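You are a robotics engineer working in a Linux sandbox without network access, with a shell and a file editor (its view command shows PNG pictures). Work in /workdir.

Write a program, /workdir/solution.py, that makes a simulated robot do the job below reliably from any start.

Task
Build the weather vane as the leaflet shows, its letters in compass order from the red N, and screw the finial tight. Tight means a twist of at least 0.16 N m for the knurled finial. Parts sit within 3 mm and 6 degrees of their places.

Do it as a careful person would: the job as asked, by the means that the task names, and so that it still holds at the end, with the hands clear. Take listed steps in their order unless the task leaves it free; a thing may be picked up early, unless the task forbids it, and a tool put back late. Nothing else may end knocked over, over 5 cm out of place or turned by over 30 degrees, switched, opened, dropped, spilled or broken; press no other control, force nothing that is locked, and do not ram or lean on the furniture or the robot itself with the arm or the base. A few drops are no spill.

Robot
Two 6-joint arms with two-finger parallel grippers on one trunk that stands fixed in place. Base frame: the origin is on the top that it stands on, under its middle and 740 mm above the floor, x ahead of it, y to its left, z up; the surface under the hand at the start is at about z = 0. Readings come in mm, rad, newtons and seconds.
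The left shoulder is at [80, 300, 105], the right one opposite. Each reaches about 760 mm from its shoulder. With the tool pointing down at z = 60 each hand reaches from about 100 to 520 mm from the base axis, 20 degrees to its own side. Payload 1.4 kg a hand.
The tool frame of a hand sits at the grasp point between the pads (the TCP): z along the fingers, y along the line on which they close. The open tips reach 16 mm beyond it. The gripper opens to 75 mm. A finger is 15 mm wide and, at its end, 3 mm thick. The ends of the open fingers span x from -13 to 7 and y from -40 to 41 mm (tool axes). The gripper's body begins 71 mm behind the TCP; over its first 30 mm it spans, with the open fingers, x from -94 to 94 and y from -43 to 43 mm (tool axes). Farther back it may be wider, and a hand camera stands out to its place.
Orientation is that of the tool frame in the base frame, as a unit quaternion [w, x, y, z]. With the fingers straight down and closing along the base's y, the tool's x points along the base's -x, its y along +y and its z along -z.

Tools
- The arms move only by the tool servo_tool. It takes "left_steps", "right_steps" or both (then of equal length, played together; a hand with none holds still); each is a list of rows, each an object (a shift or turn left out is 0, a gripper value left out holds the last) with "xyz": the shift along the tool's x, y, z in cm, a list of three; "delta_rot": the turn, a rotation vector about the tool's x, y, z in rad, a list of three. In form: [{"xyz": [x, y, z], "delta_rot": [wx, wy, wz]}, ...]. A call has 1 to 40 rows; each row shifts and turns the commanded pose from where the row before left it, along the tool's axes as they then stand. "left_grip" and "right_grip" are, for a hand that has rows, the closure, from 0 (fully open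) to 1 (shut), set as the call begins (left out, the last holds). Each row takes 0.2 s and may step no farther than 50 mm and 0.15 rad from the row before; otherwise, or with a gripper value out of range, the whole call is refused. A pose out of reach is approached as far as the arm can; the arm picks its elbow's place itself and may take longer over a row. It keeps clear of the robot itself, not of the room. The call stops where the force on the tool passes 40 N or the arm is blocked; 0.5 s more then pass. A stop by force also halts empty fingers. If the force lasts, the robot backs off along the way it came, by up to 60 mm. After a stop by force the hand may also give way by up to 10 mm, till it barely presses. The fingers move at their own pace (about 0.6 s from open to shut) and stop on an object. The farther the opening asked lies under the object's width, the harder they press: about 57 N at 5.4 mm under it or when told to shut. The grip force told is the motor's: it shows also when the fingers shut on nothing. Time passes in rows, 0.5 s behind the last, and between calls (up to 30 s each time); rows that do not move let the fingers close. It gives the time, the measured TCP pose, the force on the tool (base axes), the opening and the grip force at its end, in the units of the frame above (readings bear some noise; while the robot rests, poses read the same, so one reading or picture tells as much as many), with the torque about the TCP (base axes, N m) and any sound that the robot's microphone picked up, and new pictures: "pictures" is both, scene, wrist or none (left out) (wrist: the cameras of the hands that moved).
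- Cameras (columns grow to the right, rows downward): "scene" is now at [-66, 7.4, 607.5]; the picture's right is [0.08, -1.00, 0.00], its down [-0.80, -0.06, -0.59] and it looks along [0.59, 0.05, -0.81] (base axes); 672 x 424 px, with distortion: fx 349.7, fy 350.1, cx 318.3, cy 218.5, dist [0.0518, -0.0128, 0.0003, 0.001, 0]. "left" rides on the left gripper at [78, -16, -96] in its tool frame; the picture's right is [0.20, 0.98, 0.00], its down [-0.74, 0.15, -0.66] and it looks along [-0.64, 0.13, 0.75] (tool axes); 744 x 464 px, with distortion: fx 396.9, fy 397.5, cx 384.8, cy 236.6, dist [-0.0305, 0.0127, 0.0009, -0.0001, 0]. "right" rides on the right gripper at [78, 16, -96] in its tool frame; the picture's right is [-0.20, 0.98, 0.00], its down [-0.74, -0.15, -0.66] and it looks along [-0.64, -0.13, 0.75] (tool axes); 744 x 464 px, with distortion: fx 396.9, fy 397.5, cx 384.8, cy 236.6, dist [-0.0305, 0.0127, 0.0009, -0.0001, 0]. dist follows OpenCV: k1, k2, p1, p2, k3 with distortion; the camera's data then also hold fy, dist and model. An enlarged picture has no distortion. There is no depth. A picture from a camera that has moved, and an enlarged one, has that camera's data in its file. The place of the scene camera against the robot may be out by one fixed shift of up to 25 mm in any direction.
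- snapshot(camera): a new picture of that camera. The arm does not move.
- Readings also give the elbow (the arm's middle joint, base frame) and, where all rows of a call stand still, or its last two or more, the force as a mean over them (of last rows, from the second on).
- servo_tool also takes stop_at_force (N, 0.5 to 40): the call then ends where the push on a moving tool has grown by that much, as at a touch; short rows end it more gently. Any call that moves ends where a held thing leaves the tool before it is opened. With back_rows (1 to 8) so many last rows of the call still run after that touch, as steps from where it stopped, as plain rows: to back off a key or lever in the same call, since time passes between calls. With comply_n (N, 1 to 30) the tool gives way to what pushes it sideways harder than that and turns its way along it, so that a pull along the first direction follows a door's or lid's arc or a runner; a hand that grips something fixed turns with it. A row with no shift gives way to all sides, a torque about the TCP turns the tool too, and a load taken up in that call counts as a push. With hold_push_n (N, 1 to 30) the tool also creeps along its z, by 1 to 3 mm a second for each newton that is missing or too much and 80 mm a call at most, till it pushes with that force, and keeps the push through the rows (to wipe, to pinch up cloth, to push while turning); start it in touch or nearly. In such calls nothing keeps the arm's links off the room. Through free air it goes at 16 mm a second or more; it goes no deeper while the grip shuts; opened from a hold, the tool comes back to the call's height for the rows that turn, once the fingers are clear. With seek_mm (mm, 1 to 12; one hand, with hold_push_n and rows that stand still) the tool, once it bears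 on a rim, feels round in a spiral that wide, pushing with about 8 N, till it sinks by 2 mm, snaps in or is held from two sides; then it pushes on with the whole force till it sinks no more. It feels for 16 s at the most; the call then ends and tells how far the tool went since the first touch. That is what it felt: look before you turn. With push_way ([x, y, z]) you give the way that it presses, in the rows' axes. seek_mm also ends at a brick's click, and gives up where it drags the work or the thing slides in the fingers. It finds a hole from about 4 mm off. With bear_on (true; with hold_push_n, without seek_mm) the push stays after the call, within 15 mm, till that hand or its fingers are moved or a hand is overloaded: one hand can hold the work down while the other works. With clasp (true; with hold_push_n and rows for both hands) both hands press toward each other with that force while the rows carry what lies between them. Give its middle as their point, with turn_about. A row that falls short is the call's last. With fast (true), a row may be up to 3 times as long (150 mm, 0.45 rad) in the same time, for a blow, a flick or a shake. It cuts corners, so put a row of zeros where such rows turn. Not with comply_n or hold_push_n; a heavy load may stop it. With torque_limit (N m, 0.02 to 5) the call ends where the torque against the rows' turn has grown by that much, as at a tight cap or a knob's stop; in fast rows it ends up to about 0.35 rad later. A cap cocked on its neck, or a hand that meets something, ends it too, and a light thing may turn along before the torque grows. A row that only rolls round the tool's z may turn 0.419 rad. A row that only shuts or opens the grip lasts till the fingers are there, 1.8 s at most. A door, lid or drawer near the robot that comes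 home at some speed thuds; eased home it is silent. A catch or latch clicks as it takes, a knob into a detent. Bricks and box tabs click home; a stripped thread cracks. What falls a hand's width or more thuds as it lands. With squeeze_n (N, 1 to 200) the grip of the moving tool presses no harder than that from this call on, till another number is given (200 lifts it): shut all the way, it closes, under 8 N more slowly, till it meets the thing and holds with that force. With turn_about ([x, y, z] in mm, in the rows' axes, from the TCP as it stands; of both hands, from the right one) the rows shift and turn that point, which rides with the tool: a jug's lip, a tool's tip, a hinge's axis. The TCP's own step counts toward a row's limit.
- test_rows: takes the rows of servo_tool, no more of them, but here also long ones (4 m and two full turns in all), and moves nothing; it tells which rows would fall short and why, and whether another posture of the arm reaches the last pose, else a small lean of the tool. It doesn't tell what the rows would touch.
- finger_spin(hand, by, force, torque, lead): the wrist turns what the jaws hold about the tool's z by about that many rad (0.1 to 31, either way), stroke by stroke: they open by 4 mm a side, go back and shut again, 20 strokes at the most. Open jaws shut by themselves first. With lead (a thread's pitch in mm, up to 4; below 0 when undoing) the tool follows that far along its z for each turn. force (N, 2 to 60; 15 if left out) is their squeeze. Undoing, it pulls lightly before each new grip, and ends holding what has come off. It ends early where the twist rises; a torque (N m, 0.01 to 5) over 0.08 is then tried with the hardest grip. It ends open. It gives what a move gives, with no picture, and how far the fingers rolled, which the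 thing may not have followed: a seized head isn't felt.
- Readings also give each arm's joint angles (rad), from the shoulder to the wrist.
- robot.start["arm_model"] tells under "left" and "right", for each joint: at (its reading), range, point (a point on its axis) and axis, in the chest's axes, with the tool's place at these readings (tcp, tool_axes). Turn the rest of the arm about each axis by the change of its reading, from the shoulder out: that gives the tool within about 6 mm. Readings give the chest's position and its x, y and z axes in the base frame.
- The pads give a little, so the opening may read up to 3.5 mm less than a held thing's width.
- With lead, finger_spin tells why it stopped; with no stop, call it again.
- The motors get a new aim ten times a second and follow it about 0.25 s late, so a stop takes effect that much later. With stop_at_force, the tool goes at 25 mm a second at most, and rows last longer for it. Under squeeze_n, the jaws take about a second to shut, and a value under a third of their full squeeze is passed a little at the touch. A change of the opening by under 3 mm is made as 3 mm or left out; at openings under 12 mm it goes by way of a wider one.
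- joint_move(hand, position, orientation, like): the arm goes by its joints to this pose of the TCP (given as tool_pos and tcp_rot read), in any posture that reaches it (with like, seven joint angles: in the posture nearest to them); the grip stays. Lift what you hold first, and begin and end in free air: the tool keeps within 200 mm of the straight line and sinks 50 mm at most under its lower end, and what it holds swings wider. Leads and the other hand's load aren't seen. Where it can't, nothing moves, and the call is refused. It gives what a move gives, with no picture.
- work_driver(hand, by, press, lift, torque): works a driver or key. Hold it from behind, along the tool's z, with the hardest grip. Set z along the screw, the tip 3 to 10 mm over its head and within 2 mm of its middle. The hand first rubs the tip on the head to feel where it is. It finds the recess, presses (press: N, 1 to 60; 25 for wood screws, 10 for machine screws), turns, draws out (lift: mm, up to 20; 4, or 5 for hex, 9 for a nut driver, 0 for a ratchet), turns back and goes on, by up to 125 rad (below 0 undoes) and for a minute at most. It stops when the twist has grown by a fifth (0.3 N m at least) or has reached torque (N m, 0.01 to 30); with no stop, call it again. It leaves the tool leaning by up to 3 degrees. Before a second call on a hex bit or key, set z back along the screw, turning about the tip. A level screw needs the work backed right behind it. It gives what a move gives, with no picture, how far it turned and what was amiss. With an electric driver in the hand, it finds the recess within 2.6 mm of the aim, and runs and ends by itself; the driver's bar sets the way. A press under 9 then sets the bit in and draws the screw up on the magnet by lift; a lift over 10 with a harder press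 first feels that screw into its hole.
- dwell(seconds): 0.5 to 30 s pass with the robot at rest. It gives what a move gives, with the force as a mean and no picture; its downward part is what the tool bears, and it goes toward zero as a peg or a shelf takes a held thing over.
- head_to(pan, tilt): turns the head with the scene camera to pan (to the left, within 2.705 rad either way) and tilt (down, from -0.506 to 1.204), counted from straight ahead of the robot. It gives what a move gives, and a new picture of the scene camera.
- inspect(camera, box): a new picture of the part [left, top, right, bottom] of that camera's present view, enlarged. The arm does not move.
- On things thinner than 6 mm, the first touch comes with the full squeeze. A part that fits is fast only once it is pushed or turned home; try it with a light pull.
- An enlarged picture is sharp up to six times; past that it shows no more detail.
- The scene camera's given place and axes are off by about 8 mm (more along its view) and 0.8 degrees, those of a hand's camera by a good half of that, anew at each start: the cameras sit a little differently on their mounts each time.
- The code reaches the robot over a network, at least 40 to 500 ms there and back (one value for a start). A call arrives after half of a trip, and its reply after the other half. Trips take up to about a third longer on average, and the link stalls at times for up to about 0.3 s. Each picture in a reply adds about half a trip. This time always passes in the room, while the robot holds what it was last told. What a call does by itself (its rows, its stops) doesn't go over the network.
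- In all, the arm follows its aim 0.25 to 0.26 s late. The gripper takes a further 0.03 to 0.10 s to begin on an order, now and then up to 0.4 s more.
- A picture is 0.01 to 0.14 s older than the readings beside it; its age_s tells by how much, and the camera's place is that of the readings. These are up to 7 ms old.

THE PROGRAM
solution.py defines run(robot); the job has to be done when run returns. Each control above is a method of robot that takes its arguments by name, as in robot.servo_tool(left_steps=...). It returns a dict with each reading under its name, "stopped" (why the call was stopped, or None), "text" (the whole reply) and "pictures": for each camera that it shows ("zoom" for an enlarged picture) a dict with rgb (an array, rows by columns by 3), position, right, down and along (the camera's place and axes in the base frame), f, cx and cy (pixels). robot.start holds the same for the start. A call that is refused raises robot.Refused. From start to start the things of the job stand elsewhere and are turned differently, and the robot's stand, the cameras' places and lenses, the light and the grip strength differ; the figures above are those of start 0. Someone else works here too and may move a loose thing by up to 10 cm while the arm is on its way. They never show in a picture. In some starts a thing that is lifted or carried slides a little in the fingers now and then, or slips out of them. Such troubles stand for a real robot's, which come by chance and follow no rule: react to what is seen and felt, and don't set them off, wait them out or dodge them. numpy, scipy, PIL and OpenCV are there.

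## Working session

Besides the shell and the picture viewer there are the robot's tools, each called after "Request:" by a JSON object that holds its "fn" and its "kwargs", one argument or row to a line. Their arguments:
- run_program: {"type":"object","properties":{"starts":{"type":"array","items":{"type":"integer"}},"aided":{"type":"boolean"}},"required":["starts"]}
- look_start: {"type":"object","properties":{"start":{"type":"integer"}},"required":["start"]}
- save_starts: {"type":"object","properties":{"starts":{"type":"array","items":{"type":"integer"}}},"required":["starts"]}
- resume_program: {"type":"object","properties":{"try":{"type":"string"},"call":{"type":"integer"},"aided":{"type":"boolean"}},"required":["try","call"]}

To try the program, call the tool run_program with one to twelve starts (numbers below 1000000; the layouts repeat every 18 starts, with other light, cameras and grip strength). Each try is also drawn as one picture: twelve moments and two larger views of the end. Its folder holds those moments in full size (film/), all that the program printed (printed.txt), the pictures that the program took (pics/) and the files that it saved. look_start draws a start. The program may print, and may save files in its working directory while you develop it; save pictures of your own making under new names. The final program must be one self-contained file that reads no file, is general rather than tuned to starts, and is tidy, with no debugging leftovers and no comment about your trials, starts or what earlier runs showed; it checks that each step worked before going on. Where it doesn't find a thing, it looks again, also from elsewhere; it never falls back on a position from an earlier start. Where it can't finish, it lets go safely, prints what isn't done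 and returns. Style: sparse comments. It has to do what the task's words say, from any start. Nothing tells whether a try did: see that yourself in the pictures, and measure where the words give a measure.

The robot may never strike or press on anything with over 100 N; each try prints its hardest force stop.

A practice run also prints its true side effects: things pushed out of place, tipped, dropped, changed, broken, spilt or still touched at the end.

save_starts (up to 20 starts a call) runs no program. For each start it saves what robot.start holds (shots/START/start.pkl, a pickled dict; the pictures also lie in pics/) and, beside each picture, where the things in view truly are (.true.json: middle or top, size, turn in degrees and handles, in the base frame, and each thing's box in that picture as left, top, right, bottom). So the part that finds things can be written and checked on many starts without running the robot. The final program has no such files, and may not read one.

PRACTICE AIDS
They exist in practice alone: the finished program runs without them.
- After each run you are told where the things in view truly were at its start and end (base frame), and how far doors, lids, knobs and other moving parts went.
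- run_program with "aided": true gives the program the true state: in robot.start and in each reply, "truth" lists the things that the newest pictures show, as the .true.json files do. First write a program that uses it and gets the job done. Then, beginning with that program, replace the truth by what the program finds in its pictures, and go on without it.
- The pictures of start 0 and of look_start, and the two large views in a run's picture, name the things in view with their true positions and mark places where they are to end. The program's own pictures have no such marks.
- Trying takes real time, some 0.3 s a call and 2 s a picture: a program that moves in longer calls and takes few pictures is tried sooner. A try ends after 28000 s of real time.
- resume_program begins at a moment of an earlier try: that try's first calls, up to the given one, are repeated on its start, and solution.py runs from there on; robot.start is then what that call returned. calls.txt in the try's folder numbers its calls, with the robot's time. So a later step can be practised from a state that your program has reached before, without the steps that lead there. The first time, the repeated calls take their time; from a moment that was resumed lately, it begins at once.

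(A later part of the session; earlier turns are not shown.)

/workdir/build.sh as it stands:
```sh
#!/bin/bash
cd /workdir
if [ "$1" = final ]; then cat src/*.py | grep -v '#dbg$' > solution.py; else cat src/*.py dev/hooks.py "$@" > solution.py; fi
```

```bash
cd /workdir; cat dev/rg.sh; W=190 dev/rg.sh 044_start81 440 500 | cut -c1-190 | head -120
```

```text
#!/bin/bash
# rg.sh RUN from to [omit]: log lines by image index
awk -v a=$2 -v b=$3 '{n=substr($3,2)+0} n>=a && n<=b' /workdir/runs/$1*/log.txt | grep -v -E " (${4:-review|CHECKPOINT}) " | cut -d' ' -f2- | cut -c1-${W:-220}
c1045 i440 measure ((fish p (0.35/269 0.40/191)) (foot (1.00/29 0.81/100)) (long s (0.00/0 0.00/0)) (brass  (0.93/22 0.94/81))) ([0.46 0.67 1.01 1.15] [0.42 0.13 0 0] [-0.94 -1.04 2.23 6.07]
c1045 i441 measure ((fish p (0.35/269 0.40/191)) (foot (1.00/29 0.81/100)) (long s (0.00/0 0.00/0)) (brass  (0.93/22 0.94/81))) ([0.46 0.67 1.01 1.15] [0.42 0.13 0 0] [-0.94 -1.04 2.23 6.07]
c1045 i442 measure ((fish p (0.95/274 0.87/213)) (foot (1.00/29 0.76/100)) (long s (0.00/0 0.00/0)) (brass  (0.91/27 0.95/83))) ([0.42 0.68 1.07 1.6] [0.42 0.05 0 0] [-0.68 -0.33 -3.72 14.2]
c1045 i443 off [-2.5 5.41 3.99] [16.5 -0.8 -6.62]
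c1048 i443 measure ((fish p (0.94/246 0.86/176)) (foot (0.00/0 0.67/97)) (long s (0.00/0 0.00/0)) (brass  (0.95/8 0.91/43))) ([-2.76 -0.14 -1.48 0.78] [-0.02 0.21 0 0] [-0.01 0.13 -0.38 0.94
c1048 i444 measure ((fish p (0.93/246 0.86/175)) (foot (0.00/0 0.69/96)) (long s (0.00/0 0.00/0)) (brass  (0.91/7 0.89/43))) ([-2.74 -0.13 -1.52 0.94] [0.02 0.18 0 0] [-0.01 0.14 -0.35 0.86]
c1048 i445 off [4.38 -0.41 0.29] [2.16 0.21 0.38]
c1051 i445 measure ((fish p (0.94/240 0.83/181)) (foot (0.00/0 0.71/97)) (long s (0.00/0 0.00/0)) (brass  (0.84/14 0.87/44))) ([-1.63 0.46 0.29 0.42] [-0.08 0.09 -0 0] [0.08 -0.01 -0.06 0.18
c1051 i446 off [0.63 -4.01 0.14] [1.98 -0.94 0.57]
c1054 i446 measure ((fish p (0.93/240 0.85/186)) (foot (0.00/0 0.73/92)) (long s (0.00/0 0.00/0)) (brass  (0.82/15 0.92/46))) ([1.08 -0.23 0.35 0.12] [-0.03 -0.03 0 0] [0.03 -0.09 -0.01 0.05
c1054 i447 off [-3.22 -1.86 -0] [1.39 -1.2 -0.5]
c1057 i447 measure ((fish p (0.94/247 0.88/183)) (foot (0.00/0 0.77/93)) (long s (0.00/0 0.00/0)) (brass  (0.89/14 0.94/46))) ([-0.74 0.21 0.08 0.06] [0.02 0.03 0 0] [-0.01 -0.04 0.04 0.21])
c1057 i448 off [-1.76 -1.9 0.06] [1.43 -0.81 -0.07]
c1057 i448 TROUBLE the fish pointer sits badly in the fingers
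c1074 i448 turn four-way hub -1.24 378.4 -167.1
c1074 i448 turn three-way hub 120.2 433.8 -62.6
c1075 i448 plant cup rack (0.89) 1179.1 [-0.13 -0.04] 0.01
c1076 i448 plant letter rack (0.9) 1213.5 [-0.07 -0.1] -0.03
c1076 i449 DELIVER lay 0.19 0
c1079 i449 locate right 0.78 2 2 [3.61 0.88]
c1081 i450 measure ((fish p (0.91/312 0.89/217))) ([1.02 -2.06 -0.85 0.83] [-0.5 -0.15 0.83 0.94])
c1083 i451 back (0.16 2.53 -3.77 -30 2.62 1.92 -0.33)
c1086 i451 measure ((fish p (0.48/338 0.08/226))) ([-0.89 -4.75 -2.22 0.53] [-10.8 1.59 -1.29 4.48])
c1089 i452 locate right 0.34 6 3 [9.79 0.69]
c1089 i453 examine fish pointer (0.06 0.87 0.88 0.9 0.87 0.9 0.9) [38.1 14.8] [386 -133.5 7.09] [0.08 1 0.01]
c1090 i454 eye 39 [-32.9 0 15.9]
c1090 i455 PLAN fish pointer right slide 17.4 6 26 0
c1090 i455 post left 0 
c1093 i455 locate right 0.64 3 2 [2.66 1.84]
c1095 i456 measure ((fish p (0.88/554 0.87/318))) ([0.4 2.28 1.75 1.15] [0.61 2.52 2.06 1.05])
c1098 i457 measure ((fish p (0.90/469 0.90/305))) ([2 -1.25 -0.53 1.14] [-0.02 -0.02 0.01 0.32])
c1101 i458 measure ((fish p (0.89/454 0.89/312))) ([0.07 -0.7 -0.4 0.28] [0.07 -0.03 -0.03 0.51])
c1104 i459 measure ((fish p (0.87/464 0.89/346))) ([0.21 -0.18 0.08 0.21] [0.12 -0.06 -0.22 0.11])
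c1104 i460 pick miss [-0.44 0.78 -0.68]
c1106 i460 width 5.3 [0.49 0.31 -0.43]
c1109 i460 measure ((fish p (0.88/415 0.88/207))) ([-0.68 0.28 -1.77 0.28] [-1.77 -0.32 -2.66 0.28])
c1109 i461 DELIVER slide 9.11 26
c1109 i461 post left 0 
c1112 i461 locate right 0.67 5 3 [4.28 0.71]
c1112 i462 post left 0 
c1115 i462 locate right 0.83 3 3 [2.62 0.31]
c1117 i463 plant foot (0.83) 462.3 [-0.11 -0.09] -0
c1119 i463 measure ((fish p (0.89/300 0.89/213)) (foot (0.92/29 0.68/100)) (long s (0.75/2 0.00/0)) (brass  (0.86/59 0.93/92))) ([0.69 -0.2 1.15 1.82] [0.43 0.07 0 0] [0.33 0.15 -0.38 1.72])
c1119 i464 off [0.08 1.09 0.66] [1.94 -1.81 0.19]
c1122 i464 measure ((fish p (0.91/255 0.94/206)) (foot (0.00/0 0.80/97)) (long s (0.00/0 0.00/0)) (brass  (0.87/59 0.95/69))) ([0.74 -0.24 -0.18 0.09] [0.11 0.03 0 0] [-0.03 0.03 -0.12 0.15]
c1122 i465 off [-1.11 1.31 0.54] [0.61 -0.95 -0.4]
c1125 i465 measure ((fish p (0.92/266 0.92/196)) (foot (0.00/0 0.82/92)) (long s (0.00/0 0.00/0)) (brass  (0.85/54 0.93/70))) ([-0.1 -0.21 -0.1 0.03] [0.08 0.02 0 0] [-0.02 0.01 0.04 0.13])
c1125 i466 off [-0.56 0.53 -0.24] [0.55 -0.61 -0.09]
c1128 i466 measure ((fish p (0.94/273 0.93/198)) (foot (1.00/24 0.85/68)) (long s (0.00/0 0.00/0)) (brass  (0.93/39 0.92/89))) ([0.23 0.32 0.4 0.31] [-0.16 -0 -0 0] [0.03 0.03 -0.05 0.08])
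c1128 i467 off [-0.74 0.41 -6.84] [0.62 -0.45 0.02]
c1131 i467 measure ((fish p (0.92/263 0.92/194)) (foot (1.00/31 0.86/45)) (long s (0.48/3 0.00/0)) (brass  (0.91/35 0.93/100))) ([0.22 -0.35 -0.05 0.29] [0.01 0.05 0 0] [-0.03 -0.04 0.16 0.2
c1131 i468 off [-0.38 0.28 -15.4] [0.41 -1.08 0.04]
c1132 i468 back (6 5.6 5.18 0.49 4.4 4 3.6)
c1135 i468 turn fish pointer -136.5 87.7 -7.49
c1135 i468 measure ((fish p (0.29/473 0.26/315)) (foot (0.83/339 0.00/29))) ([-2.97 0.96 3 1.78] [0.62 -0.87 5.77 8.69] [0.15 -0.16 0 0])
c1135 i469 seated fish pointer 0.28 [-0.11 1.07 5.77] [1.83 -11 -135.8]
c1135 i469 TROUBLE the fish pointer is not seen on the vane
c1135 i469 back (4.92 4.37 2.28 3.3 -1.33 -0.04 -16.7)
c1152 i469 turn four-way hub 1.05 430.7 -153.1
c1152 i469 turn three-way hub -120.4 329.8 -56.6
c1152 i469 turn fish pointer -177.7 203.2 -7.42
c1153 i469 plant cup rack (0.9) 1179.1 [-0.09 0.05] 0
c1154 i469 plant letter rack (0.88) 1186.4 [0.01 0] -0
c1154 i470 PLAN finial right lay 19.6 28 0 0
c1158 i470 locate right 0.84 2 2 [3.68 0.9]
c1160 i471 measure ((finial (0.89/172 0.91/150))) ([1.21 -0.18 -0.95 0.62] [0.46 0.11 -0.4 1.52])
c1163 i472 measure ((finial (0.83/113 0.86/146))) ([0.27 0.53 0.03 0.3] [-0.34 -0.17 0.05 0.3])
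c1166 i473 measure ((finial (0.83/72 0.87/156))) ([-0.01 -0.11 0.07 0.12] [0.03 -0.04 -0 0.65])
c1166 i474 pick miss [0.68 0.19 0.35]
c1168 i474 width 26.9 [-3.54 0.86 0.1]
c1171 i474 measure ((finial (0.83/82 0.83/133))) ([-1.15 -0.75 -0.72 0.56] [2.11 0.03 -0.35 0.96])
c1171 i475 DELIVER lay 2.99 0
c1174 i475 locate right 0.85 1 1 [2.61 0.34]
c1176 i476 measure ((finial (0.90/71 0.81/132))) ([-0.2 -0.98 0.54 0.37] [-0.14 -0.1 0.11 0.78])
c1178 i477 back (5.64 5.33 4.53 4.31 3.95 3.67 3.11)
c1181 i477 measure ((finial (0.84/92 0.89/150))) ([-0.74 -2.15 0.69 0.14] [2.02 -0.33 0.42 1.04])
c1181 i478 PLAN finial right screw 5.77 28 0 0
c1181 i478 post left 0 
c1184 i478 locate right 0.87 2 2 [2.13 1.69]
c1186 i479 measure ((finial (0.00/0 0.85/182))) ([2.86 0.46 0.9 1.46] [1.7 0.46 0.23 2.75])
c1189 i480 measure ((finial (0.00/0 0.84/212))) ([-0.07 0.85 0.01 0.06] [0.11 -1.32 -0.01 0.38])
c1192 i481 measure ((finial (0.00/0 0.83/193))) ([-0.02 0.03 0.41 0.04] [0.03 -0.04 -0.23 0.64])
c1192 i482 pick miss [0.59 -0.14 0.05]
c1194 i482 width 26.6 [-0.38 0.36 -0.31]
c1197 i482 measure ((finial (0.00/0 0.85/186))) ([0 0 0 0] [0.16 -0.16 -0.62 0.92])
c1197 i483 DELIVER screw 2.91 0
c1197 i483 post left 0 
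c1200 i483 locate right 0.86 2 2 [2.5 0.38]
c1200 i484 post left 0 
c1203 i484 locate right 0.84 2 2 [3.09 0.61]
c1205 i485 plant foot (0.84) 468.3 [-0.1 -0.1] 0
c1207 i485 measure ((finial (0.68/76 0.73/184)) (foot (0.94/41 0.82/45)) (brass  (0.96/52 0.90/19))) ([2.72 -0.28 -0.48 0.82] [0.46 0.04 0 0] [0.52 0.05 -0.9 0.64])
c1207 i486 off [-2.33 0.15 10.8] [1.3 -0.29 0.33]
c1210 i486 measure ((finial (0.73/72 0.78/184)) (foot (1.00/6 0.78/42)) (brass  (0.99/51 0.85/20))) ([-0.17 -0.52 0.55 0.17] [0.12 -0.01 0 0] [-0.01 0.02 0.01 0.05])
c1210 i487 off [-1.82 -0.72 4.16] [-0.61 0.39 -0.44]
c1213 i487 measure ((finial (0.71/69 0.78/184)) (foot (0.00/0 0.77/42)) (brass  (0.97/52 0.84/21))) ([-0.08 0.4 -0.4 0.12] [0.09 0.04 0 0] [0.06 0.01 -0.03 0.09])
c1213 i488 off [-0.46 0.02 3.27] [0.25 0.37 -0.17]
c1216 i488 measure ((finial (0.72/73 0.79/171)) (foot (1.00/29 0.88/26)) (brass  (0.95/52 0.97/39))) ([-0.26 -0.44 0.45 0.1] [-0.22 0.02 -0 0] [-0.05 0 0.06 0.1])
c1216 i489 off [0.39 0.53 -1.7] [-0.21 0.06 -0]
c1219 i489 measure ((finial (0.69/73 0.82/167)) (foot (1.00/22 0.83/22)) (brass  (0.94/52 0.91/41))) ([-1.67 0.09 0.8 0.27] [-0.03 -0.02 -0 0] [-0.05 0.08 0.23 1.39])
c1219 i490 off [0.59 0.2 -2.84] [0.11 -1.44 -0.17]
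c1221 i490 plant foot (0.84) 453.4 [-0.44 -0.04] -0
c1223 i490 measure ((finial (0.00/0 0.80/165)) (foot (0.00/0 0.83/22)) (brass  (0.00/0 0.99/41))) ([-0.53 0.61 -0.44 0.88] [0 -0 0 0] [-0.37 -0.09 0.51 0.3])
c1223 i491 off [-0.12 -0.29 -3.04] [-0.23 -1.14 -75.2]
c1224 i491 back (-6.06 2.77 3.43 -8.43 3.4 3.2 2.79)
c1227 i491 measure ((finial (0.00/0 0.86/203)) (foot (0.00/0 0.53/26))) ([-0.3 -0.02 0.36 0.29] [0.05 -0.02 1.54 1.82] [0.01 0 -0 0])
c1227 i492 seated finial 0.86 [-0.05 -0.02 1.54] [-1.55 -0.88 -0.37]
c1227 i492 STROKES left 11.2 78 336
c1227 i492 post right 8 3.69
c1230 i492 locate right 0.66 8 6 [3.45 0.75]
c1232 i493 measure ((foot (0.97/121 0.70/34)) (brass  (0.92/52 0.81/86)) (finial (0.62/146 0.81/204))) ([-0.38 1.17 5.18 1.51] [0.3 0 0 0])
c1232 i494 measure ((foot (0.97/121 0.70/34)) (brass  (0.92/52 0.81/86)) (finial (0.62/146 0.81/204))) ([-0.38 1.17 5.18 1.51] [0.3 0 0 0])
c1232 i495 measure ((foot (0.97/121 0.70/34)) (brass  (0.92/52 0.81/86)) (finial (0.62/146 0.81/204))) ([-0.38 1.17 5.18 1.51] [0.3 0 0 0])
c1232 i496 TROUBLE the left arm has no room where it has to go
c1248 i496 turn four-way hub 1.05 306.5 -154.1
c1248 i496 turn three-way hub 120.2 340.8 -52.4
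c1248 i496 turn fish pointer -1.24 237.9 -23.5
c1249 i496 plant cup rack (0.88) 1179.1 [0.04 -0.01] -0
c1250 i496 plant letter rack (0.89) 1183.7 [-0.02 0] 0.01
c1250 i497 STROKES right 11.4 72 132
```

```bash
cd /workdir; ./build.sh; cmp solution.py /tmp/dev_solution.py && echo same; for r in runs/03[0-9]* ; do rm -rf $r/pics $r/m; done; df -h . | tail -1
```

```text
same
/dev/vda        252G   15G   67G  18% /
```

Request:
{"fn": "run_program", "kwargs": {
  "starts": [82,101,84,103,87,88]
}}

```text
start 82: the program ran to its end; ended at 2735 s after 1420 calls; force stops 0; side effects: none; picture: runs/045_start82/film.png
truly, at the start (base frame, mm): weather vane foot middle [195.0, 18.0, 126.0], turned 118.0 degrees; long sleeve middle [349.0, 51.0, 25.0], turned -91.0 degrees; four-way hub middle [142.0, 181.0, 11.0], turned -23.0 degrees; north letter middle [362.0, 229.0, 44.0], turned 98.0 degrees; east letter middle [235.0, 210.0, 44.0], turned 99.0 degrees; south letter middle [425.0, 238.0, 44.0], turned 99.0 degrees; west letter middle [298.0, 219.0, 44.0], turned 99.0 degrees; long sleeve middle [489.0, -141.0, 25.0], turned 58.0 degrees; three-way hub middle [394.0, -478.0, 11.0], turned -72.0 degrees; wind cup middle [187.0, -233.0, 9.0], turned -120.0 degrees; wind cup middle [345.0, -69.0, 9.0], turned 150.0 degrees; wind cup middle [470.0, -88.0, 9.0], turned -59.0 degrees; brass sleeve middle [314.0, -15.0, 20.0], turned -158.0 degrees; copper fish pointer middle [625.0, -311.0, 23.0], turned 3.0 degrees; knurled finial middle [181.0, -146.0, 14.0], turned 112.0 degrees; wind cup rack middle [473.0, -294.0, 22.0], turned -101.0 degrees
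truly, at the end (base frame, mm): weather vane foot middle [195.0, 18.0, 126.0], turned 118.0 degrees; long sleeve middle [195.0, 18.0, 127.0], turned -141.0 degrees; four-way hub middle [195.0, 18.0, 91.0], turned 68.0 degrees; north letter middle [251.0, -4.0, 114.0], turned -22.0 degrees; east letter middle [172.0, -38.0, 114.0], turned -112.0 degrees; south letter middle [139.0, 41.0, 114.0], turned 158.0 degrees; west letter middle [218.0, 74.0, 114.0], turned 68.0 degrees; long sleeve middle [195.0, 18.0, 55.0], turned 171.0 degrees; three-way hub middle [193.0, 22.0, 163.0], turned 124.0 degrees; wind cup middle [252.0, 17.0, 178.0], turned 4.0 degrees; wind cup middle [165.0, -30.0, 178.0], turned -116.0 degrees; wind cup middle [168.0, 68.0, 178.0], turned 124.0 degrees; brass sleeve middle [196.0, 18.0, 194.0], turned 121.0 degrees; copper fish pointer middle [191.0, 13.0, 227.0], turned 48.0 degrees; knurled finial middle [195.0, 18.0, 263.0], turned -126.0 degrees
The weather vane is built and its finial is tight.

start 101: the program ran to its end; ended at 2805 s after 1425 calls; force stops 0; side effects: none; picture: runs/045_start101/film.png
truly, at the start (base frame, mm): weather vane foot middle [354.0, 37.0, 126.0], turned -95.0 degrees; long sleeve middle [115.0, -74.0, 25.0], turned -60.0 degrees; four-way hub middle [393.0, 170.0, 11.0], turned -56.0 degrees; north letter middle [390.0, 318.0, 44.0], turned 83.0 degrees; east letter middle [263.0, 333.0, 44.0], turned 83.0 degrees; south letter middle [454.0, 310.0, 44.0], turned 83.0 degrees; west letter middle [327.0, 325.0, 44.0], turned 83.0 degrees; long sleeve middle [367.0, 432.0, 25.0], turned -153.0 degrees; three-way hub middle [249.0, 180.0, 11.0], turned 12.0 degrees;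 wind cup middle [392.0, -327.0, 9.0], turned 158.0 degrees; wind cup middle [468.0, -86.0, 9.0], turned -151.0 degrees; wind cup middle [579.0, -168.0, 9.0], turned 83.0 degrees; brass sleeve middle [460.0, -32.0, 20.0], turned 51.0 degrees; copper fish pointer middle [309.0, -103.0, 16.0], turned -19.0 degrees; knurled finial middle [535.0, -18.0, 14.0], turned -72.0 degrees; letter rack middle [356.0, 302.0, 16.0], turned 83.0 degrees
truly, at the end (base frame, mm): weather vane foot middle [350.0, 38.0, 126.0], turned -92.0 degrees; long sleeve middle [350.0, 38.0, 55.0], turned -32.0 degrees; four-way hub middle [350.0, 38.0, 91.0], turned 96.0 degrees; north letter middle [289.0, 32.0, 114.0], turned -174.0 degrees; east letter middle [343.0, 98.0, 114.0], turned 96.0 degrees; south letter middle [410.0, 45.0, 114.0], turned 6.0 degrees; west letter middle [356.0, -22.0, 114.0], turned -84.0 degrees; long sleeve middle [350.0, 38.0, 127.0], turned -146.0 degrees; three-way hub middle [353.0, 40.0, 163.0], turned 40.0 degrees; wind cup middle [355.0, -19.0, 178.0], turned -80.0 degrees; wind cup middle [298.0, 62.0, 178.0], turned 160.0 degrees; wind cup middle [396.0, 70.0, 178.0], turned 40.0 degrees; brass sleeve middle [350.0, 38.0, 194.0], turned 36.0 degrees; copper fish pointer middle [347.0, 44.0, 227.0], turned -61.0 degrees; knurled finial middle [350.0, 38.0, 263.0], turned -107.0 degrees
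The weather vane is built and its finial is tight.

start 84: the program ran to its end; ended at 2709 s after 1632 calls; force stops 0; side effects: none; picture: runs/045_start84/film.png
truly, at the start (base frame, mm): weather vane foot middle [184.0, 117.0, 126.0], turned 6.0 degrees; long sleeve middle [337.0, 116.0, 25.0], turned 99.0 degrees; four-way hub middle [170.0, 352.0, 11.0], turned 165.0 degrees; north letter middle [419.0, 403.0, 44.0], turned 108.0 degrees; east letter middle [298.0, 362.0, 44.0], turned 108.0 degrees; south letter middle [480.0, 423.0, 44.0], turned 108.0 degrees; west letter middle [359.0, 382.0, 44.0], turned 108.0 degrees; long sleeve middle [588.0, 77.0, 25.0], turned 47.0 degrees; three-way hub middle [608.0, -61.0, 11.0], turned -81.0 degrees; wind cup middle [492.0, -191.0, 23.0], turned 70.0 degrees; wind cup middle [537.0, 41.0, 9.0], turned 149.0 degrees; wind cup middle [312.0, -35.0, 9.0], turned 133.0 degrees; brass sleeve middle [378.0, 65.0, 20.0], turned 180.0 degrees; copper fish pointer middle [330.0, -111.0, 16.0], turned -179.0 degrees; knurled finial middle [138.0, -114.0, 14.0], turned 3.0 degrees; letter rack middle [395.0, 374.0, 16.0], turned 108.0 degrees
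truly, at the end (base frame, mm): weather vane foot middle [184.0, 117.0, 126.0], turned 5.0 degrees; long sleeve middle [184.0, 117.0, 127.0], turned 53.0 degrees; four-way hub middle [184.0, 117.0, 91.0], turned -63.0 degrees; north letter middle [130.0, 90.0, 114.0], turned -153.0 degrees; east letter middle [156.0, 171.0, 114.0], turned 117.0 degrees; south letter middle [238.0, 145.0, 114.0], turned 27.0 degrees; west letter middle [212.0, 64.0, 114.0], turned -63.0 degrees; long sleeve middle [184.0, 118.0, 55.0], turned 160.0 degrees; three-way hub middle [188.0, 119.0, 163.0], turned 21.0 degrees; wind cup middle [239.0, 132.0, 178.0], turned 21.0 degrees; wind cup middle [170.0, 62.0, 178.0], turned -99.0 degrees; wind cup middle [143.0, 157.0, 178.0], turned 141.0 degrees; brass sleeve middle [184.0, 118.0, 194.0], turned -69.0 degrees; copper fish pointer middle [187.0, 124.0, 227.0], turned -116.0 degrees; knurled finial middle [184.0, 117.0, 263.0], turned -58.0 degrees; amber gift box middle [180.0, -950.0, 11.0], turned -10.0 degrees
The weather vane is built and its finial is tight.

start 103: the program ran to its end; ended at 4187 s after 2146 calls; force stops 0; side effects: none; picture: runs/045_start103/film.png
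truly, at the start (base frame, mm): weather vane foot middle [305.0, 104.0, 126.0], turned 108.0 degrees; long sleeve middle [421.0, 115.0, 25.0], turned -39.0 degrees; four-way hub middle [147.0, 38.0, 11.0], turned 10.0 degrees; north letter middle [341.0, 309.0, 44.0], turned 77.0 degrees; east letter middle [216.0, 337.0, 44.0], turned 77.0 degrees; south letter middle [403.0, 294.0, 44.0], turned 77.0 degrees; west letter middle [279.0, 323.0, 44.0], turned 77.0 degrees; three-way hub middle [228.0, -394.0, 11.0], turned 180.0 degrees; wind cup middle [205.0, -152.0, 9.0], turned 26.0 degrees; wind cup middle [200.0, -275.0, 11.0], turned -33.0 degrees; wind cup middle [339.0, -349.0, 9.0], turned -13.0 degrees; brass sleeve middle [512.0, -89.0, 20.0], turned 6.0 degrees; copper fish pointer middle [401.0, -219.0, 26.0], turned 90.0 degrees; knurled finial middle [529.0, 62.0, 14.0], turned -40.0 degrees; letter rack middle [305.0, 297.0, 16.0], turned 77.0 degrees; wind cup rack middle [331.0, -220.0, 22.0], turned -89.0 degrees
truly, at the end (base frame, mm): weather vane foot middle [305.0, 104.0, 126.0], turned 108.0 degrees; long sleeve middle [305.0, 104.0, 55.0], turned 7.0 degrees; four-way hub middle [306.0, 104.0, 91.0], turned 172.0 degrees; north letter middle [298.0, 44.0, 114.0], turned -98.0 degrees; east letter middle [246.0, 112.0, 114.0], turned 172.0 degrees; south letter middle [313.0, 164.0, 114.0], turned 82.0 degrees; west letter middle [366.0, 96.0, 114.0], turned -8.0 degrees; long sleeve middle [306.0, 104.0, 127.0], turned -67.0 degrees; three-way hub middle [302.0, 102.0, 163.0], turned -162.0 degrees; wind cup middle [322.0, 158.0, 178.0], turned 78.0 degrees; wind cup middle [250.0, 91.0, 178.0], turned -162.0 degrees; wind cup middle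 [344.0, 62.0, 178.0], turned -42.0 degrees; brass sleeve middle [306.0, 104.0, 194.0], turned 65.0 degrees; copper fish pointer middle [311.0, 108.0, 227.0], turned -143.0 degrees; knurled finial middle [305.0, 104.0, 263.0], turned -57.0 degrees
The weather vane is built and its finial is tight.

start 87: the program ran to its end; ended at 2063 s after 1658 calls; force stops 0; side effects: none; picture: runs/045_start87/film.png
truly, at the start (base frame, mm): weather vane foot middle [547.0, -86.0, 126.0], turned 84.0 degrees; long sleeve middle [369.0, 394.0, 25.0], turned -108.0 degrees; four-way hub middle [350.0, -142.0, 11.0], turned -143.0 degrees; north letter middle [432.0, 245.0, 44.0], turned 97.0 degrees; east letter middle [305.0, 230.0, 44.0], turned 97.0 degrees; south letter middle [496.0, 252.0, 44.0], turned 97.0 degrees; west letter middle [369.0, 237.0, 44.0], turned 97.0 degrees; long sleeve middle [183.0, -67.0, 25.0], turned -102.0 degrees; three-way hub middle [613.0, -288.0, 11.0], turned -61.0 degrees; wind cup middle [185.0, -322.0, 11.0], turned -135.0 degrees; wind cup middle [498.0, -421.0, 9.0], turned -10.0 degrees; wind cup middle [436.0, -306.0, 21.0], turned 120.0 degrees; brass sleeve middle [286.0, 70.0, 20.0], turned 117.0 degrees; copper fish pointer middle [364.0, -83.0, 23.0], turned -127.0 degrees; knurled finial middle [363.0, 74.0, 14.0], turned 50.0 degrees; wind cup rack middle [348.0, -286.0, 22.0], turned -89.0 degrees
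truly, at the end (base frame, mm): weather vane foot middle [548.0, -86.0, 126.0], turned 84.0 degrees; long sleeve middle [549.0, -86.0, 127.0], turned 164.0 degrees; four-way hub middle [548.0, -86.0, 91.0], turned 64.0 degrees; north letter middle [575.0, -31.0, 114.0], turned 64.0 degrees; east letter middle [603.0, -112.0, 114.0], turned -26.0 degrees; south letter middle [522.0, -140.0, 114.0], turned -116.0 degrees; west letter middle [493.0, -60.0, 114.0], turned 154.0 degrees; long sleeve middle [549.0, -86.0, 55.0], turned -68.0 degrees; three-way hub middle [547.0, -82.0, 163.0], turned 115.0 degrees; wind cup middle [511.0, -128.0, 178.0], turned -125.0 degrees; wind cup middle [530.0, -31.0, 178.0], turned 115.0 degrees; brass sleeve middle [548.0, -85.0, 194.0], turned 32.0 degrees; copper fish pointer middle [556.0, -85.0, 227.0], turned -179.0 degrees; knurled finial middle [548.0, -86.0, 270.0], turned 113.0 degrees
Stopped: no hand can turn the finial.
Not fitted: nothing - the finial is not tight.

start 88: the program ran to its end; ended at 2416 s after 1658 calls; force stops 0; side effects: none; picture: runs/045_start88/film.png
truly, at the start (base frame, mm): weather vane foot middle [139.0, 137.0, 126.0], turned 124.0 degrees; long sleeve middle [327.0, 286.0, 25.0], turned -11.0 degrees; four-way hub middle [209.0, 375.0, 11.0], turned -180.0 degrees; north letter middle [417.0, 479.0, 44.0], turned 98.0 degrees; east letter middle [291.0, 463.0, 44.0], turned 98.0 degrees; south letter middle [481.0, 488.0, 44.0], turned 98.0 degrees; west letter middle [354.0, 471.0, 44.0], turned 98.0 degrees; long sleeve middle [426.0, 225.0, 25.0], turned 53.0 degrees; three-way hub middle [345.0, 161.0, 11.0], turned 107.0 degrees; wind cup middle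 [289.0, -180.0, 9.0], turned 87.0 degrees; wind cup middle [627.0, -141.0, 11.0], turned -112.0 degrees; wind cup middle [360.0, 99.0, 9.0], turned 172.0 degrees; brass sleeve middle [329.0, 3.0, 20.0], turned 133.0 degrees; copper fish pointer middle [581.0, 170.0, 16.0], turned -42.0 degrees; knurled finial middle [508.0, 42.0, 14.0], turned -123.0 degrees; wind cup rack middle [474.0, -118.0, 22.0], turned -73.0 degrees
truly, at the end (base frame, mm): weather vane foot middle [139.0, 135.0, 126.0], turned 123.0 degrees; long sleeve middle [139.0, 136.0, 127.0], turned -15.0 degrees; four-way hub middle [140.0, 136.0, 91.0], turned 150.0 degrees; north letter middle [192.0, 106.0, 114.0], turned -30.0 degrees; east letter middle [110.0, 83.0, 114.0], turned -120.0 degrees; south letter middle [87.0, 166.0, 114.0], turned 150.0 degrees; west letter middle [169.0, 188.0, 114.0], turned 60.0 degrees; long sleeve middle [139.0, 135.0, 55.0], turned 180.0 degrees; three-way hub middle [137.0, 139.0, 163.0], turned 113.0 degrees; wind cup middle [122.0, 190.0, 178.0], turned 113.0 degrees; wind cup middle [194.0, 122.0, 178.0], turned -7.0 degrees; wind cup middle [100.0, 94.0, 178.0], turned -127.0 degrees; brass sleeve middle [139.0, 135.0, 194.0], turned 128.0 degrees; copper fish pointer middle [134.0, 140.0, 227.0], turned -47.0 degrees; knurled finial middle [139.0, 135.0, 263.0], turned -90.0 degrees; amber gift box middle [180.0, -850.0, 11.0], turned -10.0 degrees
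The weather vane is built and its finial is tight.
```

```bash
cd /workdir; for r in runs/045*; do echo == $r; grep -E " (TROUBLE|STOP|END|RESYNC) |SHOVE|refused" $r/log.txt | grep -v "torque grew" | cut -c1-150; done; grep -E "STROKES|PLAN finial" runs/045_start87/log.txt; grep -n "def plan_strokes" -A48 src/i_plan.py
```

```text
== runs/045_start101
2061s c1047 i403 TROUBLE the brass sleeve binds on its way down
2934s c1425 i503 END None 2790.5
== runs/045_start103
339s c132 i38 TROUBLE the long sleeve binds on its way down
1323s c633 i246 PLAN west letter right SHOVE 19.1 [-23.5 40.7 0] [129.6 282.2 30.8]
1334s c638 i255 TROUBLE the west letter is not where it was
1391s c666 i259 TROUBLE the west letter lies otherwise than was thought
1422s c685 i260 PLAN west letter right SHOVE 49.1 [-0 -39 0] [178.6 266.1 5.57]
1422s c685 i260 TROUBLE the right arm finds no free way
1449s c700 i261 PLAN west letter right SHOVE 51.2 [-0 -39 0] [178.6 266.1 5.57]
1449s c700 i261 TROUBLE the right arm finds no free way
1474s c715 i262 PLAN west letter right SHOVE 52.6 [19.5 -33.8 0] [175.4 242.8 5.57]
1530s c747 i278 TROUBLE the west letter lies otherwise than was thought
1595s c784 i285 TROUBLE the fingers missed the west letter
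1716s c856 i303 TROUBLE the fingers missed the west letter
2912s c1528 i547 TROUBLE the fish pointer is not where it was
3108s c1658 i589 TROUBLE the fish pointer does not go in
3184s c1708 i604 TROUBLE the foot is not where it was
3210s c1726 i605 TROUBLE the right arm has no room where it has to go
3249s c1754 i611 TROUBLE the fish pointer is not where it was seen
3316s c1802 i625 RESYNC right [23.2 -35.3 1.34 -73.2 -38.6 -31.4] [0.97 -0.22 2.32 -0.51 -0.58 -1.58]
3342s c1815 i630 RESYNC right [27.1 3.96 6.65 -55.1 -70.8 -3.99] [0.99 -0.22 2.37 -0.61 -0.53 -1.61]
3353s c1820 i633 RESYNC right [26.7 5.35 9.1 -87.4 -66.6 -1.37] [0.98 -0.21 2.37 -0.6 -0.55 -1.6]
3362s c1825 i634 RESYNC right [26.1 4.61 6.73 -80.8 -69.2 -2.35] [0.98 -0.21 2.37 -0.61 -0.55 -1.6]
3372s c1830 i635 RESYNC right [27.7 4.03 9.19 -80.2 -63.9 -4] [0.98 -0.2 2.38 -0.63 -0.56 -1.59]
3382s c1835 i638 RESYNC right [28.3 0.8 7.63 -72.4 -61.9 -3.48] [0.98 -0.2 2.38 -0.64 -0.57 -1.59]
3391s c1840 i639 RESYNC right [28.3 4.66 5.87 -78.2 -63.1 -1.44] [0.97 -0.19 2.39 -0.66 -0.58 -1.59]
3400s c1845 i642 RESYNC right [27.3 4.81 9.08 -81.6 -65.9 -2.31] [0.97 -0.2 2.36 -0.64 -0.59 -1.58]
4171s c2146 i714 END None 4173.2
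== runs/045_start82
508s c227 i89 TROUBLE the four-way hub binds on its way down
1957s c956 i429 TROUBLE the left arm finds no free way
2927s c1420 i555 END None 2721.7
== runs/045_start84
2086s c1156 i424 TROUBLE the wind cup lies otherwise than was thought
2294s c1302 i477 STOP stopped in row 9 (right hand): the held thing left the tool; the commanded pose is now the measured one [0.09 -0.34 2.4 1.19 0.7
2294s c1303 i477 TROUBLE the right arm did not get where it was sent: stopped in row 9 (right hand): the held thing left the tool; the commanded pose 
2396s c1376 i497 STOP it is out of reach [1.27 0.15 1.3 0.97 0.08 0.14] [1.26 0.18 1.3 1 0.06 0.13] (0.05 0.01 0.03) (right hand out of reach, approac
2397s c1377 i497 TROUBLE the right arm did not get where it was sent: it is out of reach
3021s c1632 i541 END None 2700.2
== runs/045_start87
342s c149 i49 TROUBLE the long sleeve binds on its way down
1030s c546 i219 RESYNC right [-19.3 45.4 -18.4 -100 -42.3 -1.97] [0.55 -0.06 2.24 -0.08 0.3 0.22]
1030s c547 i219 TROUBLE the right arm has met something
2643s c1533 i756 TROUBLE no hand can turn the finial
2663s c1553 i757 TROUBLE no hand can turn the finial
2677s c1568 i758 TROUBLE no hand can turn the finial
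2692s c1583 i759 TROUBLE no hand can turn the finial
2708s c1598 i760 TROUBLE no hand can turn the finial
2723s c1613 i761 TROUBLE no hand can turn the finial
2737s c1628 i762 TROUBLE no hand can turn the finial
2751s c1643 i763 TROUBLE no hand can turn the finial
2766s c1658 i764 TROUBLE no hand can turn the finial
2766s c1658 i764 END no hand can turn the finial 2012.4
== runs/045_start88
470s c241 i78 STOP stopped in row 9 (left hand): the held thing left the tool; the commanded pose is now the measured one [-1.11 0.33 1.74 0.6 0.32 0.
471s c242 i78 TROUBLE the left arm did not get where it was sent: stopped in row 9 (left hand): the held thing left the tool; the commanded pose is no
1682s c939 i411 PLAN wind cup right SHOVE 133 [-19.5 -33.8 0] [674.6 -217.1 4.62]
1709s c956 i417 PLAN wind cup right SHOVE 128 [-40.7 -23.5 0] [641.4 -235.9 4.9]
1748s c982 i426 PLAN wind cup right SHOVE 58.4 [-40.7 23.5 0] [607.6 -227.8 5.93]
1777s c999 i432 PLAN wind cup right SHOVE 47.6 [-47 0 0] [603.8 -217.9 6]
2099s c1203 i503 STOP it is out of reach [1.31 0.03 1.61 0.6 -0.22 -0.18] [1.32 0.05 1.59 0.63 -0.19 -0.17] (0.03 -0.02 -0.01) (right hand out of reac
2100s c1204 i503 TROUBLE the right arm did not get where it was sent: it is out of reach
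2834s c1658 i589 END None 2410.2
2426s c1400 i645 PLAN finial left screw 16.1 28 0 0
302:def plan_strokes(bench, finial):
303-    """The arm, grasp and range of angles that turn the finial farthest at a time, clear of the fish however it swings."""
304-    grasps, step, plans = grasps_of(FINIAL), 6 * DEG, []
305-    tool = (bench.foot.world() @ pose((0, 0, SEATS[-1] + 2)) @ turns(60))[:, None] @ grasps.T
306-    for arm in bench.rig.arms.values():
307-        obstacles = bench.obstacles(arm, [finial], alone=True, extra=bench.swept([FISH, CUP]))
308-        cost = np.where(tool[..., 2, 2] < 0, reach_cost(arm, [tool, shifted(tool, 10 * EZ)]), np.inf)
309-        live = cost < 2.5
310-        cost[live] += room_cost(arm, [tool[live]], np.full(live.sum(), 28 + 2 * PLAY), obstacles) / 2
311-        cost[~live] = np.inf
312-        for count in range(6, 31):
313-            worst = np.max([np.roll(cost, -k, 0) for k in range(count + 1)], 0)
314-            k, g = np.unravel_index(worst.argmin(), worst.shape)
315-            plans.append(Plan(worst[k, g] + 12 / (count * step), arm=arm, part=finial, symmetry=np.eye(4), grasp=grasps.T[g],
316-                              width=grasps.width[g], height=0.0, start=(k + count) * step, turn=count * step))
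317-    return cheaper(plans)
```

```bash
cd /workdir; cat dev/fake.py | head -60; ls runs/045_start87/ck15*.pkl runs/045_start87/ck14*.pkl; grep -n "def reach_cost" -A22 src/i_plan.py; grep -n "def room_cost" -A16 src/i_plan.py;  grep -n "def grasps_of" -A42 src/i_plan.py; grep -h STROKES runs/*_start{15,33,51,69}/log.txt
```

```text
# loads a checkpoint with a motionless fake robot, to try planning offline
exec(open('/workdir/dev/vis.py').read()); exec(open('/workdir/dev/hooks.py').read())
import tempfile
def fake(run,call):
    d=glob.glob(f'/workdir/runs/{run}*')[0]; os.chdir(tempfile.mkdtemp())
    class R: pass
    r=R(); r.start=pickle.load(open('/workdir/shots/0/start.pkl','rb')); r.Refused=Exception
    return restore(r,f'{d}/ck{call}.pkl')[0]
runs/045_start87/ck1400.pkl
runs/045_start87/ck1533.pkl
runs/045_start87/ck1553.pkl
runs/045_start87/ck1568.pkl
runs/045_start87/ck1583.pkl
runs/045_start87/ck1598.pkl
60:def reach_cost(arm, poses, least=0.05):
61-    """For each candidate (last axis of a stack of poses), what it costs to come near the joints' limits."""
62-    Q = ik(arm, np.asarray(poses))
63-    margin = arm.margin(Q).min(0)
64-    return np.where(margin > least, 60 * np.maximum(0, 0.35 - margin) ** 2 + 10 * (margin < 0.09) + arm.shyness(np.asarray(poses)).max(0), np.inf)
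65-
66-
67-def room_cost(arm, poses, opening, obstacles):
68-    """For each candidate, what it costs to come near other things."""
69-    gap = np.full(len(opening), FAR)
70-    for T in poses:
71-        live = gap > BRUSH
72-        gap[live] = np.minimum(gap[live], obstacles.of_arm(arm, ik(arm, T[live]), opening[live]))
73-    return np.where(gap > BRUSH, 12 * np.exp(-gap / 3.5) + 2 * np.exp(-gap / 15) + 10 * (gap < 0.5), np.inf)
74-
75-
76-def sight_cost(arm, poses, opening, mouths, eye):
77-    """For each site and grasp, what it costs that the hand hides the site from an eye."""
78-    P = mouths[:, None] + unit(eye - mouths)[:, None] * np.arange(12, 230, 18)[:, None]
79-    local = (P[:, None] - poses[..., None, :3, 3]) @ poses[..., :3, :3]
80-    return 2.0 * np.clip(1 - np.min(hand_gaps(local, opening[:, None], SIDE[arm.hand]), (0, 3)) / 10, 0, 1)
81-
82-
67:def room_cost(arm, poses, opening, obstacles):
68-    """For each candidate, what it costs to come near other things."""
69-    gap = np.full(len(opening), FAR)
70-    for T in poses:
71-        live = gap > BRUSH
72-        gap[live] = np.minimum(gap[live], obstacles.of_arm(arm, ik(arm, T[live]), opening[live]))
73-    return np.where(gap > BRUSH, 12 * np.exp(-gap / 3.5) + 2 * np.exp(-gap / 15) + 10 * (gap < 0.5), np.inf)
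74-
75-
76-def sight_cost(arm, poses, opening, mouths, eye):
77-    """For each site and grasp, what it costs that the hand hides the site from an eye."""
78-    P = mouths[:, None] + unit(eye - mouths)[:, None] * np.arange(12, 230, 18)[:, None]
79-    local = (P[:, None] - poses[..., None, :3, 3]) @ poses[..., :3, :3]
80-    return 2.0 * np.clip(1 - np.min(hand_gaps(local, opening[:, None], SIDE[arm.hand]), (0, 3)) / 10, 0, 1)
81-
82-
83-def blind(arm, poses, obstacles, short, radius):
35:def grasps_of(kind):
36-    if kind not in GRASPS:
37-        round_rod = [rx(a) @ EY for a in np.arange(0, 180, 10) * DEG]
38-        if kind in (LONG_SLEEVE, BRASS_SLEEVE):
39-            h = kind.solid.points[:, 2].max()
40-            grasps = Grasps(kind, [((0, 0, h - 6), [EY], 18, 9, 3, 0), ((0, 0, h - 16), [EY], 18, 9, 6, 1)],
41-                            [*turns(24), *(turns(24) @ pose((0, 0, h), rx(PI)))])
42-        elif kind in (HUB3, HUB4):
43-            families = [((23, 0, 14), [EY], 14.6, 10, 3, 0)] + [((0, 0, 14), [EY], 57.2, 10, 5, 1)] * (kind is HUB4)
44-            grasps = Grasps(kind, families, turns(round(2 * PI / kind.period)))
45-        elif kind is FINIAL:
46-            grasps = Grasps(kind, [((0, 0, 11.5), [EY], 28, 9, 5, 0)], turns(24))
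47-        elif kind is FISH:
48-            grasps = Grasps(kind, [((0, 0, 15), [EY], 20, 9, 5, 0)] + [((x, 0, 13), round_rod, 6, 10, 15, x / 10) for x in (26, 45, 64)])
49-        else:
50-            places = (16, 21.5, 27) if kind is CUP else (20, 30, 39)
51-            families = [((x, 0, 7), round_rod, 6, depth, 15, cost) for x in places for depth, cost in ((10.5, 0), (12.8, 1.5))]
52-            families += [((0, 0, 9), [EY], 12.5, 11, 10, 0), ((0, 0, -11), [EX, EY], 8, 12.5, 15, 5)]
53-            families += [((56.8, 0.5, 7), [ry(a * DEG) @ EZ for a in (-40, -20, 0, 20, 40)], 41.6, 12.5, 10, 7)] * (kind is CUP)
54-            grasps = Grasps(kind, families)
55-            grasps.cost = grasps.cost + 3 * abs(grasps.T[:, 2, 1]) * (kind is not CUP)
56-        GRASPS[kind] = grasps
57-    return GRASPS[kind]
58-
59-
60-def reach_cost(arm, poses, least=0.05):
61-    """For each candidate (last axis of a stack of poses), what it costs to come near the joints' limits."""
62-    Q = ik(arm, np.asarray(poses))
63-    margin = arm.margin(Q).min(0)
64-    return np.where(margin > least, 60 * np.maximum(0, 0.35 - margin) ** 2 + 10 * (margin < 0.09) + arm.shyness(np.asarray(poses)).max(0), np.inf)
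65-
66-
67-def room_cost(arm, poses, opening, obstacles):
68-    """For each candidate, what it costs to come near other things."""
69-    gap = np.full(len(opening), FAR)
70-    for T in poses:
71-        live = gap > BRUSH
72-        gap[live] = np.minimum(gap[live], obstacles.of_arm(arm, ik(arm, T[live]), opening[live]))
73-    return np.where(gap > BRUSH, 12 * np.exp(-gap / 3.5) + 2 * np.exp(-gap / 15) + 10 * (gap < 0.5), np.inf)
74-
75-
76-def sight_cost(arm, poses, opening, mouths, eye):
77-    """For each site and grasp, what it costs that the hand hides the site from an eye."""
2780s c1707 i705 STROKES right 13.2 84 426grep: runs/*_start15/log.txt: No such file or directory
grep: runs/*_start33/log.txt: No such file or directory
```

```bash
cd /workdir; W=200 dev/rg.sh 045_start87 640 758 'review|CHECKPOINT|measure' | head -90
```

```text
c1391 i641 off [-0.27 0.01 -36] [0.11 -0.1 -0.01]
c1395 i644 off [-0.41 0.04 -36.2] [0.1 -0.09 -0.04]
c1396 i644 back (5.43 5.22 4 0.38 4.1 3.77 3.12)
c1400 i644 turn fish pointer -1.24 562.9 26.7
c1400 i645 seated fish pointer 0.83 [-0.24 -0.18 0.39] [-0.17 -0.36 -1.03]
c1400 i645 PLAN finial left screw 16.1 28 0 0
c1400 i645 post right 14 7.15
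c1403 i645 locate right 0.52 11 8 [3.38 0.72]
c1408 i649 locate left 0.68 2 2 [4.03 0.56]
c1416 i653 pick miss [0.53 0.72 0.37]
c1418 i653 width 27.3 [-0.57 -1.75 -0.3]
c1421 i654 DELIVER screw 12.8 0
c1421 i654 post right 15 6.18
c1424 i654 locate left 0.74 2 2 [3.01 0.57]
c1426 i655 plant foot (0.92) 485.5 [-1.5 -0.37] -0
c1429 i664 off [1.83 -2.38 0.45] [2.13 1.06 0.94]
c1433 i667 off [-1.74 0.14 1.62] [0.18 0.26 -0.2]
c1437 i670 off [0.35 1.32 4.33] [0.56 0.13 0.19]
c1441 i673 off [1.01 -0.97 4.3] [-0.17 -0.1 -0.1]
c1445 i676 off [-0.78 1.53 6.31] [-0.07 0.05 0.38]
c1449 i679 off [1.27 0.35 3.07] [0.32 -0.09 0.11]
c1453 i682 off [0.64 0.73 4.2] [0.12 -0.12 0.37]
c1457 i685 off [0.55 0.87 0.55] [-0.27 -0.38 0.39]
c1461 i688 off [0.59 0.08 0.57] [-0.92 -0.82 0.29]
c1465 i691 off [0.29 -0.79 0.57] [-0.89 -0.39 0.23]
c1467 i691 locate left 0.77 2 2 [0.98 1.31]
c1468 i692 locate right 0.51 12 8 [1.26 0.38]
c1469 i693 plant foot (0.92) 477.6 [0.08 -0.02] -0
c1472 i702 off [-1.05 -1.58 12.9] [-0.03 0.21 -0.91]
c1476 i705 off [-0.11 -1.55 4.81] [-0.07 -0.07 -0.59]
c1480 i708 off [0 -0.3 3.33] [-0.03 -0.35 0.1]
c1484 i711 off [1.24 -0.38 0.43] [-0.38 -0.61 0.39]
c1488 i714 off [1.37 0.67 0.5] [-0.53 -0.5 0.65]
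c1492 i717 off [2.96 0.06 -2.57] [0.01 -0.43 0.24]
c1494 i717 locate left 0.69 2 2 [2.24 0.86]
c1495 i718 locate right 0.51 12 8 [4.93 0.53]
c1496 i719 plant foot (0.92) 477.6 [0.11 0.08] -0
c1499 i728 off [0.15 0.55 14] [-1.48 -0.57 -0.66]
c1503 i731 off [-1.39 -0.78 4.52] [0.59 -2.34 1.17]
c1507 i734 off [-2.02 -3.72 2.54] [0.37 -0.05 0.27]
c1511 i737 off [0.09 0.89 4.69] [0.19 0.06 0.06]
c1515 i740 off [0.65 0.95 0.5] [-0.45 -0.22 -0.06]
c1519 i743 off [2.17 -0.31 -2.75] [0.59 -1.15 0.15]
c1523 i746 off [0.23 -0.19 -2.88] [0.37 -2.06 0.56]
c1525 i746 plant foot (0.91) 477.6 [-0.07 0.04] -0
c1528 i755 off [0.16 -0.63 -2.64] [-0.03 0.01 -74.2]
c1529 i755 back (5.35 4.97 3.88 3.9 3.42 3.29 3.02)
c1533 i756 seated finial 0.77 [0.06 -0.16 0.22] [0.25 -0.38 -0.78]
c1533 i756 TROUBLE no hand can turn the finial
c1551 i756 turn four-way hub -1.24 523 -91.5
c1551 i756 turn three-way hub -1.24 253.2 -65
c1551 i756 turn fish pointer 5.64 63.5 -25.4
c1552 i756 plant cup rack (0.85) 1216 [-0.04 0.03] 0.02
c1553 i756 plant letter rack (0.9) 1182.9 [0.06 -0.01] 0.01
c1553 i757 TROUBLE no hand can turn the finial
c1566 i757 turn four-way hub -1.24 483.2 -85
c1566 i757 turn three-way hub 1.05 247.9 -60.9
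c1566 i757 turn fish pointer -5.82 103.9 -25.4
c1567 i757 plant cup rack (0.85) 1216 [-0.01 0] 0
c1568 i757 plant letter rack (0.91) 1182.9 [0.01 0] -0
c1568 i758 TROUBLE no hand can turn the finial
c1581 i758 turn four-way hub 1.05 536.5 -90.9
c1581 i758 turn three-way hub -1.24 256.3 -64.3
c1581 i758 turn fish pointer 1.05 64.3 -24.3
c1582 i758 plant cup rack (0.85) 1216 [0.01 -0] -0
c1583 i758 plant letter rack (0.9) 1182.9 [0 -0] 0
```

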